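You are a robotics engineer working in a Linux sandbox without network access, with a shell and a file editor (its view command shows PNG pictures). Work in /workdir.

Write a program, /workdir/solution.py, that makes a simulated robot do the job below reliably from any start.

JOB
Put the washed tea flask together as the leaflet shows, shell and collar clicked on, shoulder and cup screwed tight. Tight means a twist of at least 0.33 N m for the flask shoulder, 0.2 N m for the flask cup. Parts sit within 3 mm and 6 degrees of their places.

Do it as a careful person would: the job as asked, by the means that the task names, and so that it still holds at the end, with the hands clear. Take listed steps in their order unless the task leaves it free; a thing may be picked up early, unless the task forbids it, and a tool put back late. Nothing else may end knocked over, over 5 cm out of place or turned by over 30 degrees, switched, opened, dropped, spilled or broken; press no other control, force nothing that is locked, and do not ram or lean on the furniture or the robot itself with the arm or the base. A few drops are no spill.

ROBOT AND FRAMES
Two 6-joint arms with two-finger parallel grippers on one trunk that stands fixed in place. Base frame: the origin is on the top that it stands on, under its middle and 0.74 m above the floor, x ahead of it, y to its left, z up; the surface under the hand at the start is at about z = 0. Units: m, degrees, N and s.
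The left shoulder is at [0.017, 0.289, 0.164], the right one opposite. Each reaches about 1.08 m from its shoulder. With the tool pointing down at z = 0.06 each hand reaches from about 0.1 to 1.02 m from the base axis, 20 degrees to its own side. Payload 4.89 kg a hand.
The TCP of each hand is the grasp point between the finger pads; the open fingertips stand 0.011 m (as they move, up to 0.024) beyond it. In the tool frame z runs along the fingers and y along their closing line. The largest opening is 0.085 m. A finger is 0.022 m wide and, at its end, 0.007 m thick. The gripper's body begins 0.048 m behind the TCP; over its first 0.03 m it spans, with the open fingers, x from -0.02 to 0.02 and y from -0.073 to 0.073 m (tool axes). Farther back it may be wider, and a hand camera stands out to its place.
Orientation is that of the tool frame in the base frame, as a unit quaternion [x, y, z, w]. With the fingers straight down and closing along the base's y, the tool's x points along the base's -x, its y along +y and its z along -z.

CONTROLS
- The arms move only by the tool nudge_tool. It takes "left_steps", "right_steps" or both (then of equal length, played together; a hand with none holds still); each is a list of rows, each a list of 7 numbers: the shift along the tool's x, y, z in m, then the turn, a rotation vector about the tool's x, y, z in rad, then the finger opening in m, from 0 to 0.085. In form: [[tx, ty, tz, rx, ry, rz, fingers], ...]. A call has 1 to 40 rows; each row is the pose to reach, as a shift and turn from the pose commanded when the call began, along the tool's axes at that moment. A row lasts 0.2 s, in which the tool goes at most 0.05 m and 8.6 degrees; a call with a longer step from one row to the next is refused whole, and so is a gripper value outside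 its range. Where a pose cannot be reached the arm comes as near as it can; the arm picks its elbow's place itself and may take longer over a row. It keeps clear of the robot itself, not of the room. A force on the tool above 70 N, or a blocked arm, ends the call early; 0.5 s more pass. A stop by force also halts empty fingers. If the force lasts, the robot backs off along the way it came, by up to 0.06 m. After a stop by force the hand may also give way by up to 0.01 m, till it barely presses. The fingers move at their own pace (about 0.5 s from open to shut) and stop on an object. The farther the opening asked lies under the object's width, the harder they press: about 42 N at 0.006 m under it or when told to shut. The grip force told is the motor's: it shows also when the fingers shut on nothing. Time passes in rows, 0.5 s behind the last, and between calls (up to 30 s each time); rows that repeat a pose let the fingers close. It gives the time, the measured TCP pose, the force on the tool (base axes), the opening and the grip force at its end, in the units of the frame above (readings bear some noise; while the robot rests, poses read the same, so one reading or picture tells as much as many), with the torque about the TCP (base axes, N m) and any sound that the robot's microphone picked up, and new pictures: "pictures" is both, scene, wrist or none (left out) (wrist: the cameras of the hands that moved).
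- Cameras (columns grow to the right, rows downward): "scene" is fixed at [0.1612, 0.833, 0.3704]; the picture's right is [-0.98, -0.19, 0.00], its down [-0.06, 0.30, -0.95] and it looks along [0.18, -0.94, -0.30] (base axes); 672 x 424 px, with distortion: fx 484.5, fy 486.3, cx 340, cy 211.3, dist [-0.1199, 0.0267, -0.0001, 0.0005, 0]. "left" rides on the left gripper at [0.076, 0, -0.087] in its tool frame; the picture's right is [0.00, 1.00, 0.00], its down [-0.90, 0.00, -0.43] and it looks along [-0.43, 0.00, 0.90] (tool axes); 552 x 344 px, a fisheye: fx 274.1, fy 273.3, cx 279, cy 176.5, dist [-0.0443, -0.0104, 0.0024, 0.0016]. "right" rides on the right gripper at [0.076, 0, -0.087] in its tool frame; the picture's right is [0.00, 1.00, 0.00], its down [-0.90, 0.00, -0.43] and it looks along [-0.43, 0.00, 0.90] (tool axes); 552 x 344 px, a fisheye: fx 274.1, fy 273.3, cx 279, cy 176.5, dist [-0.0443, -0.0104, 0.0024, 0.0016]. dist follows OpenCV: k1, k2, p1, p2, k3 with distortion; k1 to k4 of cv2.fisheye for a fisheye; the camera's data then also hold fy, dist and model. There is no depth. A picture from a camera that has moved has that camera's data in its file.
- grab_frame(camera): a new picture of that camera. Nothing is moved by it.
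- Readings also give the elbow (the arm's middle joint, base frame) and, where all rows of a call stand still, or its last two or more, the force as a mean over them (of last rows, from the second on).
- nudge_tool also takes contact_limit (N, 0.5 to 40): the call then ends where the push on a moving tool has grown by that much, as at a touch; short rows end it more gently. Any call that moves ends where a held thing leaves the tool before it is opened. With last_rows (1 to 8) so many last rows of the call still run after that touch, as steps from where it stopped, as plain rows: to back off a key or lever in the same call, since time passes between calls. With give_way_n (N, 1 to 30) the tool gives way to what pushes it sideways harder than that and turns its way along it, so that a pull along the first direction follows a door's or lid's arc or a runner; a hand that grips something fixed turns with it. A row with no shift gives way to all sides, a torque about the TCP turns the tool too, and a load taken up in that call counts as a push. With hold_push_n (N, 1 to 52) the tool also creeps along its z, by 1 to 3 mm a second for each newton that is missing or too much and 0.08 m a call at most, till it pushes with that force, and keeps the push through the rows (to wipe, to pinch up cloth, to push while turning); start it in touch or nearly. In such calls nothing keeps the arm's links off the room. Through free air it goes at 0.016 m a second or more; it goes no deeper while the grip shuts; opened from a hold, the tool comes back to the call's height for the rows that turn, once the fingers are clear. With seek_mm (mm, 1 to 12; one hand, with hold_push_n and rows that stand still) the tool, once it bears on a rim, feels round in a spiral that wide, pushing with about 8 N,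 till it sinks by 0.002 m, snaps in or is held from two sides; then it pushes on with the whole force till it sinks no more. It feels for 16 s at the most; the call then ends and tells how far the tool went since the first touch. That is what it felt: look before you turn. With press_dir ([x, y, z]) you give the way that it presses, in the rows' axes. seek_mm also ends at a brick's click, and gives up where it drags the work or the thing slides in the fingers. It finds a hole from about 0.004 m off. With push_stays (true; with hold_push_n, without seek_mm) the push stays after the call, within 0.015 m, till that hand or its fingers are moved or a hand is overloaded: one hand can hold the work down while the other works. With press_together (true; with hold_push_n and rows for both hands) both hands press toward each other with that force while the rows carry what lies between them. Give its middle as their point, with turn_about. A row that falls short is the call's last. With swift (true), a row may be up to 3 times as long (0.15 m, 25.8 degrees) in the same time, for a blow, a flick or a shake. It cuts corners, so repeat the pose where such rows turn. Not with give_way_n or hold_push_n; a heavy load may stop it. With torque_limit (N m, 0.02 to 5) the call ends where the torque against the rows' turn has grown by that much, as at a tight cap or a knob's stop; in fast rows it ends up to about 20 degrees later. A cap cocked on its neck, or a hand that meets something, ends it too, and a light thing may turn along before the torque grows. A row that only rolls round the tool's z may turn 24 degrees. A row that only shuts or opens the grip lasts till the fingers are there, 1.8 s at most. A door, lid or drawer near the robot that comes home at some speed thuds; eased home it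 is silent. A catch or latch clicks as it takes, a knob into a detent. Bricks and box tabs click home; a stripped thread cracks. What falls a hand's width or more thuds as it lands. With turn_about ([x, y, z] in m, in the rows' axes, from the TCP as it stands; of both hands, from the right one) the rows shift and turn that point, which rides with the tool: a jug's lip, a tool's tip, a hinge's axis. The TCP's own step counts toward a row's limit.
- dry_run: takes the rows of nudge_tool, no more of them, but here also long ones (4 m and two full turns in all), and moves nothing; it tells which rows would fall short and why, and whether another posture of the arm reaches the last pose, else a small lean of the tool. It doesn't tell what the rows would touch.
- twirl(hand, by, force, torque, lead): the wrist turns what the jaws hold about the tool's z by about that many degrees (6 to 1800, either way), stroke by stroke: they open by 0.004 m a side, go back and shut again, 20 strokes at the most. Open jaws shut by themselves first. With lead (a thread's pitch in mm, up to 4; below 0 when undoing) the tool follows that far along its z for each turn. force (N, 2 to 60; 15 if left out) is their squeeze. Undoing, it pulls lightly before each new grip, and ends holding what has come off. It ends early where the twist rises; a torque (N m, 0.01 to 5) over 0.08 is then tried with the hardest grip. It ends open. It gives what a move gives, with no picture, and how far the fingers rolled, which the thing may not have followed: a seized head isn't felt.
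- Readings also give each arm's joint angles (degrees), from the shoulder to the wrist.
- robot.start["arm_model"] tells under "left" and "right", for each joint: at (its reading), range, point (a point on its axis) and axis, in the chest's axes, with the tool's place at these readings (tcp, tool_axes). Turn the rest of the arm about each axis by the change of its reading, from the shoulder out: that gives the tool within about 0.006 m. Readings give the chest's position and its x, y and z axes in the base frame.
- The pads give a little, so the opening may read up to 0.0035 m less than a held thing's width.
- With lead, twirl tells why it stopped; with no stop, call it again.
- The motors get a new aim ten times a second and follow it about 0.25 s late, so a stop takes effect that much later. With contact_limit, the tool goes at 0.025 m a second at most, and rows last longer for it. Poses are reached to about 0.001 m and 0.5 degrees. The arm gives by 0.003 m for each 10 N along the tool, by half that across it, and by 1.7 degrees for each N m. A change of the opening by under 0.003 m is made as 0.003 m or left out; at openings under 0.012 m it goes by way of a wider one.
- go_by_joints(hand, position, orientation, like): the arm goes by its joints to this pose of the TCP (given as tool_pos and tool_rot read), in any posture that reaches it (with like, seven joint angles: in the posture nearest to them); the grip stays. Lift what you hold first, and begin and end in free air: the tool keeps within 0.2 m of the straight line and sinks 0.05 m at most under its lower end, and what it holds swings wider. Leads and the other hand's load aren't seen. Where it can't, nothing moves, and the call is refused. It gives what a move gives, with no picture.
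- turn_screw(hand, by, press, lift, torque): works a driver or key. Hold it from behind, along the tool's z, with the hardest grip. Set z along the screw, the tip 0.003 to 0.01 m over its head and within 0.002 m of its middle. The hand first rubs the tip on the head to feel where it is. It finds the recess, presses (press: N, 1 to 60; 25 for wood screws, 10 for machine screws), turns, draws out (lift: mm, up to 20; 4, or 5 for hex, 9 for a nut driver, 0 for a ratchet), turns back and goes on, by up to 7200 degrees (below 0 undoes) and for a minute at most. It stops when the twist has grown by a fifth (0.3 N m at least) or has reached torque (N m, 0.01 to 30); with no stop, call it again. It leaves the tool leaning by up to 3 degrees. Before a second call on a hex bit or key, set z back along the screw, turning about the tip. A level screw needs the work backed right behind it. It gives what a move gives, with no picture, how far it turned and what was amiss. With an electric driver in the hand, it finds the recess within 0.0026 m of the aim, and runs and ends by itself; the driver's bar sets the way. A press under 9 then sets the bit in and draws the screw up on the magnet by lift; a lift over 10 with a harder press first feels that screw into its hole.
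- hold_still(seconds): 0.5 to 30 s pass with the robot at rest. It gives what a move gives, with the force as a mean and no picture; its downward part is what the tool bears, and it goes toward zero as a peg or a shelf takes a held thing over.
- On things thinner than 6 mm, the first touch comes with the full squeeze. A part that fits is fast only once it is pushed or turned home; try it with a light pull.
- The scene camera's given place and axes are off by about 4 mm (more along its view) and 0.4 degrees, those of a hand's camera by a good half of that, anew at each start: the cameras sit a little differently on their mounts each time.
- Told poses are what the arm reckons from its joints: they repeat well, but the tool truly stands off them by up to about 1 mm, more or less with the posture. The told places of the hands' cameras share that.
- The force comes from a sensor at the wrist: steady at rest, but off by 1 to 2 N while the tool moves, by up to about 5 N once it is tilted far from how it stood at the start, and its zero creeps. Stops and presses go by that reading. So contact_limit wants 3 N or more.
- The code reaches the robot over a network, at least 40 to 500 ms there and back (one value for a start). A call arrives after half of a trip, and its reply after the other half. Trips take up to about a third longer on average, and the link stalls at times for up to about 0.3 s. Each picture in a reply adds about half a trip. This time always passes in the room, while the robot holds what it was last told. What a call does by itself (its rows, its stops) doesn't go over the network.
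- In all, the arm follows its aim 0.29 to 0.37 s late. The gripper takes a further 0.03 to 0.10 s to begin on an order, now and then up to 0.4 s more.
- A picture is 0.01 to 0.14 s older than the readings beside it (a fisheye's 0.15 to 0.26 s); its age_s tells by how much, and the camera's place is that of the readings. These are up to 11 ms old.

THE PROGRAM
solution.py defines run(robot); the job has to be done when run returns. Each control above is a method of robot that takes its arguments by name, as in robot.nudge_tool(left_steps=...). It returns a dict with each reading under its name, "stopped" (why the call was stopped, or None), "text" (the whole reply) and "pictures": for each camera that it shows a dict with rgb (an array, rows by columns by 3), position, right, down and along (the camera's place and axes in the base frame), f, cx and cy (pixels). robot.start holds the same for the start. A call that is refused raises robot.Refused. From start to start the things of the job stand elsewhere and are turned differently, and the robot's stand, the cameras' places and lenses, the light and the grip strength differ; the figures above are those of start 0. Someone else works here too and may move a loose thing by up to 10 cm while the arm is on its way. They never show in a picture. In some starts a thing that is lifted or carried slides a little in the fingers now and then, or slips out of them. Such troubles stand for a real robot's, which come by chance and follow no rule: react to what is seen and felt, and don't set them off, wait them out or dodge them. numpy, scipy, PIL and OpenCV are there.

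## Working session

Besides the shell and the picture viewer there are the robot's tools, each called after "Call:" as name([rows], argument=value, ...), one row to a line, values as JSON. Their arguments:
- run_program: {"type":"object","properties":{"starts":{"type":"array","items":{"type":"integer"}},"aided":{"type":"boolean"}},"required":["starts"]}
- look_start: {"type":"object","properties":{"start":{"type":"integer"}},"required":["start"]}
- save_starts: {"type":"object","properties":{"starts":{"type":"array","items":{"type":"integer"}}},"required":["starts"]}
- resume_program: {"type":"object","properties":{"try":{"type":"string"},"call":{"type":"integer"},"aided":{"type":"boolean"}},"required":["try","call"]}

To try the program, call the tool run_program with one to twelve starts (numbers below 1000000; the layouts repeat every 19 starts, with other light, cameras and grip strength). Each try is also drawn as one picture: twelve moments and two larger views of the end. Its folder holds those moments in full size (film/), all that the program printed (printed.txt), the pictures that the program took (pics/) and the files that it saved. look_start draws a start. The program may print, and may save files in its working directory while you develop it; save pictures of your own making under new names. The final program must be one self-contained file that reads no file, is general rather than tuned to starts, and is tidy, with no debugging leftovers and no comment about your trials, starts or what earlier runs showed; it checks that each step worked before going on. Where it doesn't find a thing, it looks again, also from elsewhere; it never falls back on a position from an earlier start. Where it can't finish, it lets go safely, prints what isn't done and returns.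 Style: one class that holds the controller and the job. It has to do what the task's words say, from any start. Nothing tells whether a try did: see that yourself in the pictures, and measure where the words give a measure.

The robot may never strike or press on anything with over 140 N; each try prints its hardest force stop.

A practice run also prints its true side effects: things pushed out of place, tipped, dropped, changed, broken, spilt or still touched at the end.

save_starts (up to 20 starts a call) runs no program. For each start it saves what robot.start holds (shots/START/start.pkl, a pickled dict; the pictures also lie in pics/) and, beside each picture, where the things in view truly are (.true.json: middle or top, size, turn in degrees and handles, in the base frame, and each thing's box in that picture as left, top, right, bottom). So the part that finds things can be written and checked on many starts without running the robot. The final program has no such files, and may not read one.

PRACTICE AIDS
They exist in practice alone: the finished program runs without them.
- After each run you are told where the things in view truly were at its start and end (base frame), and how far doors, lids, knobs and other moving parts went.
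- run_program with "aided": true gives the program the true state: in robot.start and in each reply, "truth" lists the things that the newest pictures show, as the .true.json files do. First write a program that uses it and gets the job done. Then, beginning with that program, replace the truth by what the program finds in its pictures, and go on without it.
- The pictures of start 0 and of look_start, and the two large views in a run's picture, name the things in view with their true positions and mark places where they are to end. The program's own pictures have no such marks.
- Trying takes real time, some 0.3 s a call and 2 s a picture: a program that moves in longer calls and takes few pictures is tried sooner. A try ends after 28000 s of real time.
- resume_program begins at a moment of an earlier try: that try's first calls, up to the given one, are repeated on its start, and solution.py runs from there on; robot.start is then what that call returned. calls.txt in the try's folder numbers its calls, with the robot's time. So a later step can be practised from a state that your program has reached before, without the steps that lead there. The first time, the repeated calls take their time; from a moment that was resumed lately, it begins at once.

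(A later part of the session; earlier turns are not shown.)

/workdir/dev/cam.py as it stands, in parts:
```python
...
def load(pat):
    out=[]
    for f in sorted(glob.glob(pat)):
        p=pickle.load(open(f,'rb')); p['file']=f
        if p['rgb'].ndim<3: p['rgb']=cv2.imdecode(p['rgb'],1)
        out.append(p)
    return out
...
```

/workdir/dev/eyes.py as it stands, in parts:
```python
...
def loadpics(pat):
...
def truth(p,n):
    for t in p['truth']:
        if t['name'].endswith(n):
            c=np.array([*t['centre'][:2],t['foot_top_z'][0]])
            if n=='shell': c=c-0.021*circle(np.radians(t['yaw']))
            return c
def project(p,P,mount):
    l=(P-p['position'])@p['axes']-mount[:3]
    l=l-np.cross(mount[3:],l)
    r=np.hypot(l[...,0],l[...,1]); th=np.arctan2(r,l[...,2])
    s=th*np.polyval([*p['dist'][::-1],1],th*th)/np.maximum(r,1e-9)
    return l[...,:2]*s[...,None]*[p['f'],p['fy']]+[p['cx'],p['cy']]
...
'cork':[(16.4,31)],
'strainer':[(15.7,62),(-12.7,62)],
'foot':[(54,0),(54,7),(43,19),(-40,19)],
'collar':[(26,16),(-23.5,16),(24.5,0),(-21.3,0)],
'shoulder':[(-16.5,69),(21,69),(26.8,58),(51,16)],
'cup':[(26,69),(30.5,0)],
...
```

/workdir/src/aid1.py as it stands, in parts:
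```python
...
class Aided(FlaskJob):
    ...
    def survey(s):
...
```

```bash
cd /workdir; cat > src/vis1.py <<'E'
import cv2
import numpy as np
from scipy.spatial.transform import Rotation

MM = 0.001
UP = np.array([0.0, 0.0, 1.0])
CAMERA = np.array([0.076, 0.0, -0.087])
TRAY = 0.004
LOOKS = {
    "foot": dict(rims=[(53.9, 7.7), (-40.4, 15), (53.3, 0)], face=(47, 8), warm=False, radius=54, height=19),
    "shoulder": dict(rims=[(-16.5, 69), (51.3, 16), (20.4, 69), (26.8, 58)], face=(42, 28), warm=False, radius=51, height=69),
    "shell": dict(rims=[(-43.9, 135), (46.7, 134)], face=(45.2, 135), warm=True, radius=46.5, height=135),
    "pad": dict(rims=[(28, 20), (-8.5, 9), (27.7, 0)], face=(26, 20), warm=True, radius=28, height=20),
    "cup": dict(rims=[(27.7, 66.5), (30.1, 0)], face=(15, 69), warm=True, radius=30.5, height=69),
    "seal": dict(rims=[(22.5, 12), (-16.2, 12)], face=(19.3, 12), warm=False, radius=22.5, height=12),
    "cork": dict(rims=[(16.4, 31)], face=(9, 31), warm=True, radius=16.5, height=31),
    "liner": dict(rims=[(-12.6, 185), (36.4, 135), (22, 158)], face=(29, 146), warm=False, radius=37, height=185),
    "strainer": dict(rims=[(15.8, 62), (-13.1, 62)], face=(14.5, 62), warm=False, radius=16, height=62),
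    "collar": dict(rims=[(-23.5, 15.5), (26, 16), (24.8, 0), (-21.4, 1.3)], face=(24.5, 14), warm=False, radius=26, height=16),
}


class Eyes:
    def __init__(self):
        self.mounts = {hand: np.zeros(6) for hand in ("left", "right")}
        self.doubts = {hand: np.diag([0.0025, 0.0025, 0.003, 0.005, 0.005, 0.005]) ** 2 for hand in ("left", "right")}
        self.places = {}

    @staticmethod
    def circle(angles):
        return np.stack([np.cos(angles), np.sin(angles), 0 * angles], -1)

    @staticmethod
    def fingertip(opening):
        return np.sqrt(0.0567 ** 2 - (opening / 2 - 0.0055) ** 2) - 0.032

    def camera(self, picture):
        """The place and axes of the camera, corrected for how it sits on its mount."""
        mount = self.mounts[picture["hand"]]
        return (picture["position"] + picture["axes"] @ mount[:3],
                picture["axes"] @ Rotation.from_rotvec(mount[3:]).as_matrix())

    @staticmethod
    def lens(picture, rays):
        aside = np.maximum(np.hypot(rays[..., 0], rays[..., 1]), 1e-9)
        angle = np.arctan2(aside, rays[..., 2])
        scale = angle * np.polyval([*picture["dist"][::-1], 1], angle ** 2) / aside
        return rays[..., :2] * scale[..., None] * [picture["f"], picture["fy"]] + [picture["cx"], picture["cy"]]

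    def project(self, picture, points):
        eye, axes = self.camera(picture)
        return self.lens(picture, (points - eye) @ axes)

    @staticmethod
    def sample(picture, pixels):
        grid = pixels.astype(np.float32).reshape(len(pixels), -1, 2)
        colours = cv2.remap(picture["image"], grid, None, cv2.INTER_CUBIC, borderMode=cv2.BORDER_REPLICATE)
        return np.maximum(colours, 0).reshape(*pixels.shape[:-1], 3)

    def in_view(self, picture, points, pixels):
        """Whether points lie in the picture and not behind the fingers."""
        rows, columns = picture["image"].shape[:2]
        seen = np.all((pixels > [30, 4]) & (pixels < [columns - 30, rows - 20]), axis=-1)
        position, rotation = picture["tool"]
        rays = (points - position) @ rotation.as_matrix() - CAMERA
        for x in (0.013, 0.0, -0.013):
            along = (x - CAMERA[0]) / np.minimum(rays[..., 0], -1e-6)
            outside = np.abs(rays[..., 1] * along) - picture["opening"] / 2
            back = self.fingertip(picture["opening"]) + 0.003 - CAMERA[2] - rays[..., 2] * along
            finger = (outside > -0.003) & (outside < 0.013 + 0.6 * back)
            seen &= ~((along < 1) & (back > 0) & (finger | (back > 0.045)))
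        return seen

    @staticmethod
    def exposed(rims, points, eye):
        """Whether points on the rims of a part are clear of its higher rims, all in the part's own axes."""
        clear = np.ones(points.shape[:2], bool)
        for radius, height in rims:
            along = (height - points[..., 2]) / (eye[2] - points[..., 2])
            reach = np.linalg.norm(points[..., :2] + along[..., None] * (eye[:2] - points[..., :2]), axis=-1)
            alike = (rims[:, :1] * radius > 0)
            clear &= ~(alike & (along > 1e-6) & (reach * np.sign(radius) < radius + 0.0007))
        return clear

    def edges(self, picture, rims, place, axes, reach):
        """Finds, sector by sector, the edge in the picture within some pixels of each rim."""
        angles = (np.arange(24)[:, None] + np.linspace(-0.4, 0.4, 5)) * np.pi / 12
        own = np.abs(rims[:, 0, None, None, None]) * self.circle(angles) + rims[:, 1, None, None, None] * UP
        points = own @ axes.T + place
        pixels = self.project(picture, points)
        tangents = self.project(picture, points + 1e-4 * self.circle(angles + np.pi / 2) @ axes.T) - pixels
        normals = tangents[..., ::-1] * [1, -1] / np.linalg.norm(tangents, axis=-1, keepdims=True)
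        steps = np.arange(-reach - 1, reach + 1.01, 0.25)
        profiles = self.sample(picture, pixels[..., None, :] + steps[:, None] * normals[..., None, :]).mean(2)
        slopes = np.linalg.norm(profiles[..., 4:, :] - profiles[..., :-4, :], axis=-1)
        steps = steps[3:-3]
        before, at, after = slopes[..., :-2], slopes[..., 1:-1], slopes[..., 2:]
        merit = at * (at >= before) * (at >= after) * np.exp(-(steps / reach) ** 2)
        best = merit.argmax(-1)[..., None]
        before, at, after, merit = (np.take_along_axis(v, best, -1)[..., 0] for v in (before, at, after, merit))
        offsets = steps[best[..., 0]] + 0.125 * (before - after) / np.minimum(before - 2 * at + after, -1e-6)
        contrast = at ** 2 / (profiles.mean((-1, -2)) + 20)
        weights = (merit > 0) * contrast / (contrast + 0.36)
        eye = (picture["position"] - place) @ axes
        seen = self.in_view(picture, points, pixels).all(2) & self.exposed(rims, own[:, :, 2], eye)
        return points[:, :, 2][seen], normals[:, :, 2][seen], offsets[seen], weights[seen]

    def fit(self, pictures, rims, place, spread, reaches, axes=np.eye(3), learn=False):
        """Moves the rims of a part onto the edges in the pictures, all of one camera.

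        The spread tells how far its place (3) and tilt (3) may be off. Returns the place, the axes
        and the share of the rims that the pictures bear out. The camera's mount is refined along.
        """
        hand = pictures[0]["hand"]
        mount = self.mounts[hand]
        prior = np.diag(np.r_[np.zeros(6), 1 / np.square(spread)])
        prior[:6, :6] = np.linalg.inv(self.doubts[hand])
        change, centre, turned = np.zeros(12), place, axes
        for reach in reaches:
            slopes, offsets, weights = [], [], []
            for picture in pictures:
                points, normals, offset, weight = self.edges(picture, rims, centre, turned, reach)
                eye, view = self.camera(picture)
                rays = (points - eye) @ view
                moved = self.lens(picture, rays[:, None] + 1e-5 * np.eye(3)) - self.lens(picture, rays)[:, None]
                slope = (moved * normals[:, None]).sum(2) / 1e-5
                slopes.append(np.c_[-slope, np.cross(slope, rays), slope @ view.T, np.cross(points - centre, slope @ view.T)])
                offsets.append(offset)
                weights.append(weight)
            slopes, offsets, weights = map(np.concatenate, (slopes, offsets, weights))
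            step = np.zeros(12)
            for scale in (reach, reach / 2, reach / 4, reach / 4):
                trust = weights ** 2 / (1 + ((offsets - slopes @ step) / scale) ** 2)
                known = prior + slopes.T * trust @ slopes
                step = np.linalg.solve(known, slopes.T * trust @ offsets - prior @ change)
            change += step
            centre, turned = place + change[6:9], Rotation.from_rotvec(change[9:]).as_matrix() @ axes
            self.mounts[hand] = mount + change[:6]
        support = (weights * (np.abs(offsets - slopes @ step) < 0.5)).sum() / (len(weights) + 4)
        if learn and support > 0.5:
            self.doubts[hand] = np.linalg.inv(known)[:6, :6] + np.diag([0.0001] * 3 + [0.0003] * 3) ** 2
        else:
            self.mounts[hand] = mount
        return centre, turned, support

    def top_view(self, picture):
        """The edges' directions (as doubled angles) in the picture that a camera looking straight down would take."""
        if "top" not in picture:
            grid = np.arange(-260, 261) / 260
            rays = np.stack([*np.meshgrid(grid, grid), -np.ones((521, 521))], -1)
            pixels = self.lens(picture, rays @ picture["axes"])
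            seen = self.in_view(picture, picture["position"] + rays, pixels) & (np.linalg.norm(rays, axis=2) < 1.45)
            down, right = np.gradient(np.sqrt(self.sample(picture, pixels) + 10), axis=(0, 1))
            field = ((right + 1j * down) ** 2).sum(2)
            field *= seen / (np.abs(field) + 0.09)
            picture["top"] = [layer.astype(np.float32) for layer in (field.real, field.imag, seen)]
        return picture["top"]

    def ring_votes(self, pictures, rims, corner, size):
        """For each cell of a millimetre grid on the counter, how well the pictures show such rims there."""
        votes, looks = 0, 0.5 * len(rims)
        for picture in pictures:
            eye, axes = self.camera(picture)
            slack = 1 + 2 * int(np.sqrt(np.trace(self.doubts[picture["hand"]][:2, :2])) / 0.0012)
            for radius, height in rims:
                drop = eye[2] - corner[2] - height
                wide = 260 * abs(radius) / drop
                grid = np.arange(-int(wide) - 3, int(wide) + 4)
                spokes = grid + 1j * grid[:, None]
                ring = np.exp(-(np.abs(spokes) - wide) ** 2 / 0.72)
                ring = ring / ring.sum() * np.exp(2j * np.angle(spokes))
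                cosine, sine, seen = (cv2.filter2D(layer, -1, kernel, borderType=cv2.BORDER_CONSTANT) for layer, kernel
                                      in zip(self.top_view(picture), (ring.real, ring.imag, np.abs(ring))))
                plane = np.c_[[MM, 0, 0], [0, MM, 0], corner + height * UP - eye]
                warp = np.array([[260, 0, -260], [0, 260, -260], [0, 0, -1]]) @ picture["axes"] @ axes.T @ plane
                vote, seen = (cv2.warpPerspective(layer, warp, size, flags=cv2.INTER_LINEAR | cv2.WARP_INVERSE_MAP)
                              for layer in (cv2.dilate(cosine + sine, np.ones((slack, slack))), seen))
                votes, looks = votes + vote, looks + seen
        return votes / looks

    def warm(self, pictures, name, place):
        radius, height = LOOKS[name]["face"]
        points = place + MM * (radius * self.circle(np.arange(24) * np.pi / 12) + height * UP)
        colours = []
        for picture in pictures:
            pixels = self.project(picture, points)
            colours.append(self.sample(picture, pixels)[self.in_view(picture, points, pixels)] + 3)
        colours = np.concatenate(colours)
        return len(colours) > 0 and np.median(colours[:, 0] / colours[:, 2]) > 1.45

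    def candidates(self, pictures, name):
        rims = np.array(LOOKS[name]["rims"]) * MM
        corner = np.array([0.1, -0.6, 0.003])
        votes = self.ring_votes(pictures, rims[:1 if name == "cup" else 2], corner, (540, 1200))
        for other, place in self.places.items():
            apart = LOOKS[other]["radius"] + LOOKS[name]["radius"] - 12
            cv2.circle(votes, np.int32((place - corner)[:2] / MM), int(apart), 0, -1)
        for _ in range(6):
            _, score, _, cell = cv2.minMaxLoc(votes)
            cv2.circle(votes, cell, 15, 0, -1)
            yield corner + MM * np.array([*cell, 0]), score

    def steep(self, pictures, hand, top):
        return [p for p in pictures if p["hand"] == hand
                and np.linalg.norm((top - p["position"])[:2]) < 0.8 * (p["position"] - top)[2]]
E
cat > dev/det2.py <<'E'
import sys,time; sys.path.insert(0,'dev'); sys.path.insert(0,'src')
from eyes import loadpics,truth,np,pickle
from vis1 import *
G=pickle.load(open('dev/geo2.pkl','rb'))
for s in map(int,sys.argv[1:]):
    t0=time.time()
    P=loadpics(f'runs/024_start{s}/shot*survey.pkl')
    for p in P: p['hand']=p['cam']; p['opening']=p['w']
    E=Eyes(); txt=''
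    for n in LOOKS:
        t=[truth(p,n) for p in P if truth(p,n) is not None][-1]
        c=[(pl,sc) for pl,sc in E.candidates(P,n) if E.warm(P,n,pl)==LOOKS[n]['warm']]
        ok=[sc for pl,sc in c if np.linalg.norm((pl-t)[:2])<0.008]; bad=[sc for pl,sc in c if np.linalg.norm((pl-t)[:2])>=0.008]
        pl=[pl for pl,sc in c if np.linalg.norm((pl-t)[:2])<0.008][0] if ok else t
        rims=np.array(LOOKS[n]['rims'])*MM; res=[]
        for h in ('left','right'):
            Q=E.steep(P,h,pl+LOOKS[n]['height']*MM*UP)
            if Q: res.append((len(Q),*E.fit(Q,rims,pl,[.01,.01,.002,1e-6,1e-6,1e-6],(4,3,2,1.5,1.5) if len(E.places)<4 else (2,1.5,1.5),learn=True)))
        k,pl,_,sup=max(res,key=lambda r:r[0])
        E.places[n]=pl
        txt+=f' {n[:4]} {max(ok+[0]):.2f}/{max(bad+[0]):.2f} s{sup:.2f} e{np.linalg.norm((pl-t)[:2])*1e3:.1f} z{(pl-t)[2]*1e3:.1f}|'
    print(s,txt,'%.0fs'%(time.time()-t0))
    print('    ',*[np.r_[(E.mounts[h]-G[s,h][0])[:3]*1e3,np.degrees((E.mounts[h]-G[s,h][0])[3:])] for h in E.mounts],flush=True)
E
(OMP_NUM_THREADS=1 python dev/det2.py 100 101 102 103 104 105 > /tmp/a.txt 2>&1 &  OMP_NUM_THREADS=1 python dev/det2.py 106 107 108 109 110 111 > /tmp/b.txt 2>&1; wait); cat /tmp/a.txt /tmp/b.txt
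```

```text
100  foot 0.72/0.44 s0.89 e2.7 z1.6| shou 0.86/0.28 s0.82 e1.8 z-1.2| shel 0.79/0.20 s0.75 e1.9 z-0.5| pad 0.83/0.00 s0.92 e1.1 z-0.8| cup 0.73/0.53 s0.59 e2.5 z-0.8| seal 0.88/0.53 s0.97 e1.1 z-0.7| cork 0.77/0.55 s0.89 e0.7 z-0.5| line 0.45/0.22 s0.67 e0.4 z-0.5| stra 0.61/0.30 s0.83 e0.4 z-2.0| coll 0.66/0.47 s0.60 e2.0 z-2.1| 8s
     [ 0.96 -0.08  1.18  0.01 -0.09 -0.08] [ 0.36  0.29  0.52  0.05 -0.03 -0.05]
101  foot 0.80/0.43 s0.82 e1.2 z2.1| shou 0.85/0.25 s0.78 e0.7 z-0.4| shel 0.74/0.22 s0.58 e0.5 z0.2| pad 0.84/0.32 s0.87 e0.7 z0.3| cup 0.76/0.48 s0.59 e0.6 z-0.6| seal 0.83/0.55 s0.95 e0.6 z-0.6| cork 0.81/0.50 s0.93 e0.1 z-0.7| line 0.40/0.30 s0.67 e0.6 z2.2| stra 0.56/0.38 s0.58 e0.2 z-1.5| coll 0.68/0.46 s0.57 e0.6 z-1.0| 9s
     [ 0.61  0.6   0.33  0.08 -0.06 -0.06] [ 0.39 -0.25  0.07 -0.03 -0.02 -0.04]
102  foot 0.76/0.43 s0.85 e1.9 z3.2| shou 0.85/0.33 s0.80 e2.0 z-0.2| shel 0.76/0.22 s0.79 e1.7 z-0.2| pad 0.84/0.00 s0.88 e1.3 z0.9| cup 0.70/0.47 s0.61 e2.1 z-1.1| seal 0.86/0.52 s0.96 e0.8 z-0.4| cork 0.83/0.53 s0.91 e0.8 z-0.2| line 0.23/0.23 s0.56 e2.0 z2.7| stra 0.63/0.37 s0.64 e1.0 z-1.4| coll 0.67/0.48 s0.57 e2.5 z-0.5| 10s
     [ 0.5   1.37  0.23  0.19 -0.1   0.1 ] [ 0.24  0.62  0.45  0.09 -0.05 -0.03]
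103  foot 0.76/0.44 s0.80 e1.3 z1.6| shou 0.85/0.27 s0.84 e1.3 z-0.2| shel 0.76/0.21 s0.86 e1.9 z-0.1| pad 0.83/0.26 s0.89 e0.9 z-1.0| cup 0.71/0.46 s0.62 e2.3 z-1.7| seal 0.88/0.47 s0.98 e0.8 z-0.9| cork 0.82/0.55 s0.94 e0.7 z-0.8| line 0.46/0.22 s0.55 e0.2 z-1.5| stra 0.52/0.31 s0.78 e0.9 z-1.5| coll 0.65/0.46 s0.58 e1.8 z-0.9| 11s
     [-0.13  0.29  0.58  0.04  0.01  0.02] [ 0.4   0.4   0.22  0.07 -0.05 -0.02]
104  foot 0.78/0.46 s0.80 e0.8 z2.7| shou 0.85/0.33 s0.82 e1.7 z-1.3| shel 0.77/0.00 s0.65 e1.5 z-0.9| pad 0.81/0.00 s0.88 e0.5 z0.9| cup 0.72/0.46 s0.58 e1.2 z-0.8| seal 0.87/0.52 s0.96 e0.8 z0.1| cork 0.77/0.49 s0.84 e0.8 z-0.2| line 0.30/0.23 s0.41 e1.2 z2.1| stra 0.63/0.40 s0.56 e0.5 z-1.5| coll 0.67/0.45 s0.56 e1.6 z-1.8| 10s
     [ 0.32  0.8  -0.16  0.09 -0.05  0.05] [ 0.41  0.49  1.06  0.07 -0.07  0.05]
105  foot 0.78/0.48 s0.87 e0.1 z2.4| shou 0.85/0.35 s0.59 e1.4 z-0.6| shel 0.81/0.00 s0.71 e1.1 z-0.6| pad 0.83/0.32 s0.87 e0.4 z0.7| cup 0.77/0.00 s0.52 e1.6 z-2.3| seal 0.88/0.56 s0.97 e0.6 z-0.2| cork 0.76/0.63 s0.89 e0.5 z-0.8| line 0.45/0.26 s0.46 e0.4 z-1.4| stra 0.52/0.41 s0.37 e4.0 z-1.1| coll 0.66/0.48 s0.54 e0.7 z-1.1| 12s
     [ 0.5  -0.21  0.55 -0.02 -0.08 -0.03] [-0.14  0.08 -0.07  0.01  0.03 -0.04]
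106  foot 0.80/0.51 s0.82 e2.3 z2.2| shou 0.84/0.43 s0.63 e1.3 z0.9| shel 0.78/0.20 s0.57 e1.4 z0.4| pad 0.83/0.28 s0.81 e2.0 z0.3| cup 0.75/0.54 s0.51 e1.6 z-1.3| seal 0.86/0.54 s0.96 e2.2 z0.1| cork 0.84/0.60 s0.93 e2.2 z0.1| line 0.00/0.26 s0.37 e1.7 z0.1| stra 0.74/0.39 s0.50 e1.5 z-1.0| coll 0.68/0.51 s0.51 e1.8 z-0.8| 10s
     [ 0.98  1.07  0.1   0.14 -0.09 -0.01] [ 0.34  0.11 -0.29 -0.02 -0.01 -0.03]
107  foot 0.78/0.47 s0.76 e0.9 z1.3| shou 0.86/0.37 s0.76 e1.6 z-0.7| shel 0.77/0.22 s0.82 e0.5 z-0.5| pad 0.83/0.00 s0.85 e0.9 z-0.0| cup 0.63/0.47 s0.57 e1.3 z-1.6| seal 0.88/0.53 s0.97 e0.6 z-0.3| cork 0.81/0.58 s0.90 e0.3 z-0.4| line 0.34/0.25 s0.65 e2.4 z2.0| stra 0.73/0.35 s0.80 e0.5 z-0.9| coll 0.67/0.53 s0.56 e0.7 z-1.3| 10s
     [-0.05  0.16 -0.15  0.02  0.02  0.04] [-0.17  0.32 -0.14  0.04  0.01  0.05]
108  foot 0.65/0.43 s0.86 e2.0 z3.3| shou 0.85/0.39 s0.81 e1.1 z-1.4| shel 0.81/0.00 s0.89 e0.8 z-1.0| pad 0.83/0.00 s0.92 e1.4 z1.3| cup 0.77/0.51 s0.51 e2.1 z-2.9| seal 0.85/0.54 s0.96 e1.4 z0.7| cork 0.82/0.61 s0.93 e1.3 z-0.0| line 0.52/0.24 s0.64 e1.1 z-0.9| stra 0.66/0.33 s0.82 e1.1 z-0.6| coll 0.66/0.46 s0.59 e1.0 z-1.3| 10s
     [ 0.23  0.42  0.41  0.05 -0.05 -0.  ] [ 0.54  0.    0.04 -0.03 -0.05 -0.05]
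109  foot 0.79/0.43 s0.81 e0.5 z2.8| shou 0.84/0.26 s0.82 e1.5 z-0.8| shel 0.80/0.24 s0.80 e1.5 z-0.8| pad 0.83/0.00 s0.90 e0.2 z0.6| cup 0.73/0.47 s0.63 e1.5 z-1.1| seal 0.86/0.52 s0.94 e0.5 z0.0| cork 0.68/0.50 s0.83 e0.7 z-1.3| line 0.36/0.25 s0.48 e0.9 z-0.6| stra 0.41/0.40 s0.66 e0.7 z-1.6| coll 0.70/0.44 s0.57 e1.2 z-1.2| 11s
     [ 0.73  1.64 -0.11  0.21 -0.11  0.01] [ 0.06  0.28  1.01  0.05 -0.01  0.04]
110  foot 0.73/0.50 s0.72 e0.8 z2.2| shou 0.85/0.33 s0.59 e0.7 z0.5| shel 0.75/0.21 s0.54 e1.2 z-0.4| pad 0.83/0.00 s0.89 e0.6 z0.0| cup 0.67/0.50 s0.53 e1.2 z-1.8| seal 0.87/0.52 s0.97 e0.6 z0.1| cork 0.77/0.55 s0.89 e0.5 z-0.5| line 0.45/0.24 s0.53 e0.8 z-0.5| stra 0.61/0.34 s0.71 e0.3 z-1.6| coll 0.67/0.39 s0.46 e0.7 z-0.4| 10s
     [ 0.6   0.44  0.19  0.08 -0.07  0.04] [-0.05  0.15 -0.31  0.    0.02  0.04]
Traceback (most recent call last):
  File "/workdir/dev/det2.py", line 19, in <module>
    k,pl,_,sup=max(res,key=lambda r:r[0])
               ~~~^^^^^^^^^^^^^^^^^^^^^^^
ValueError: max() iterable argument is empty
```

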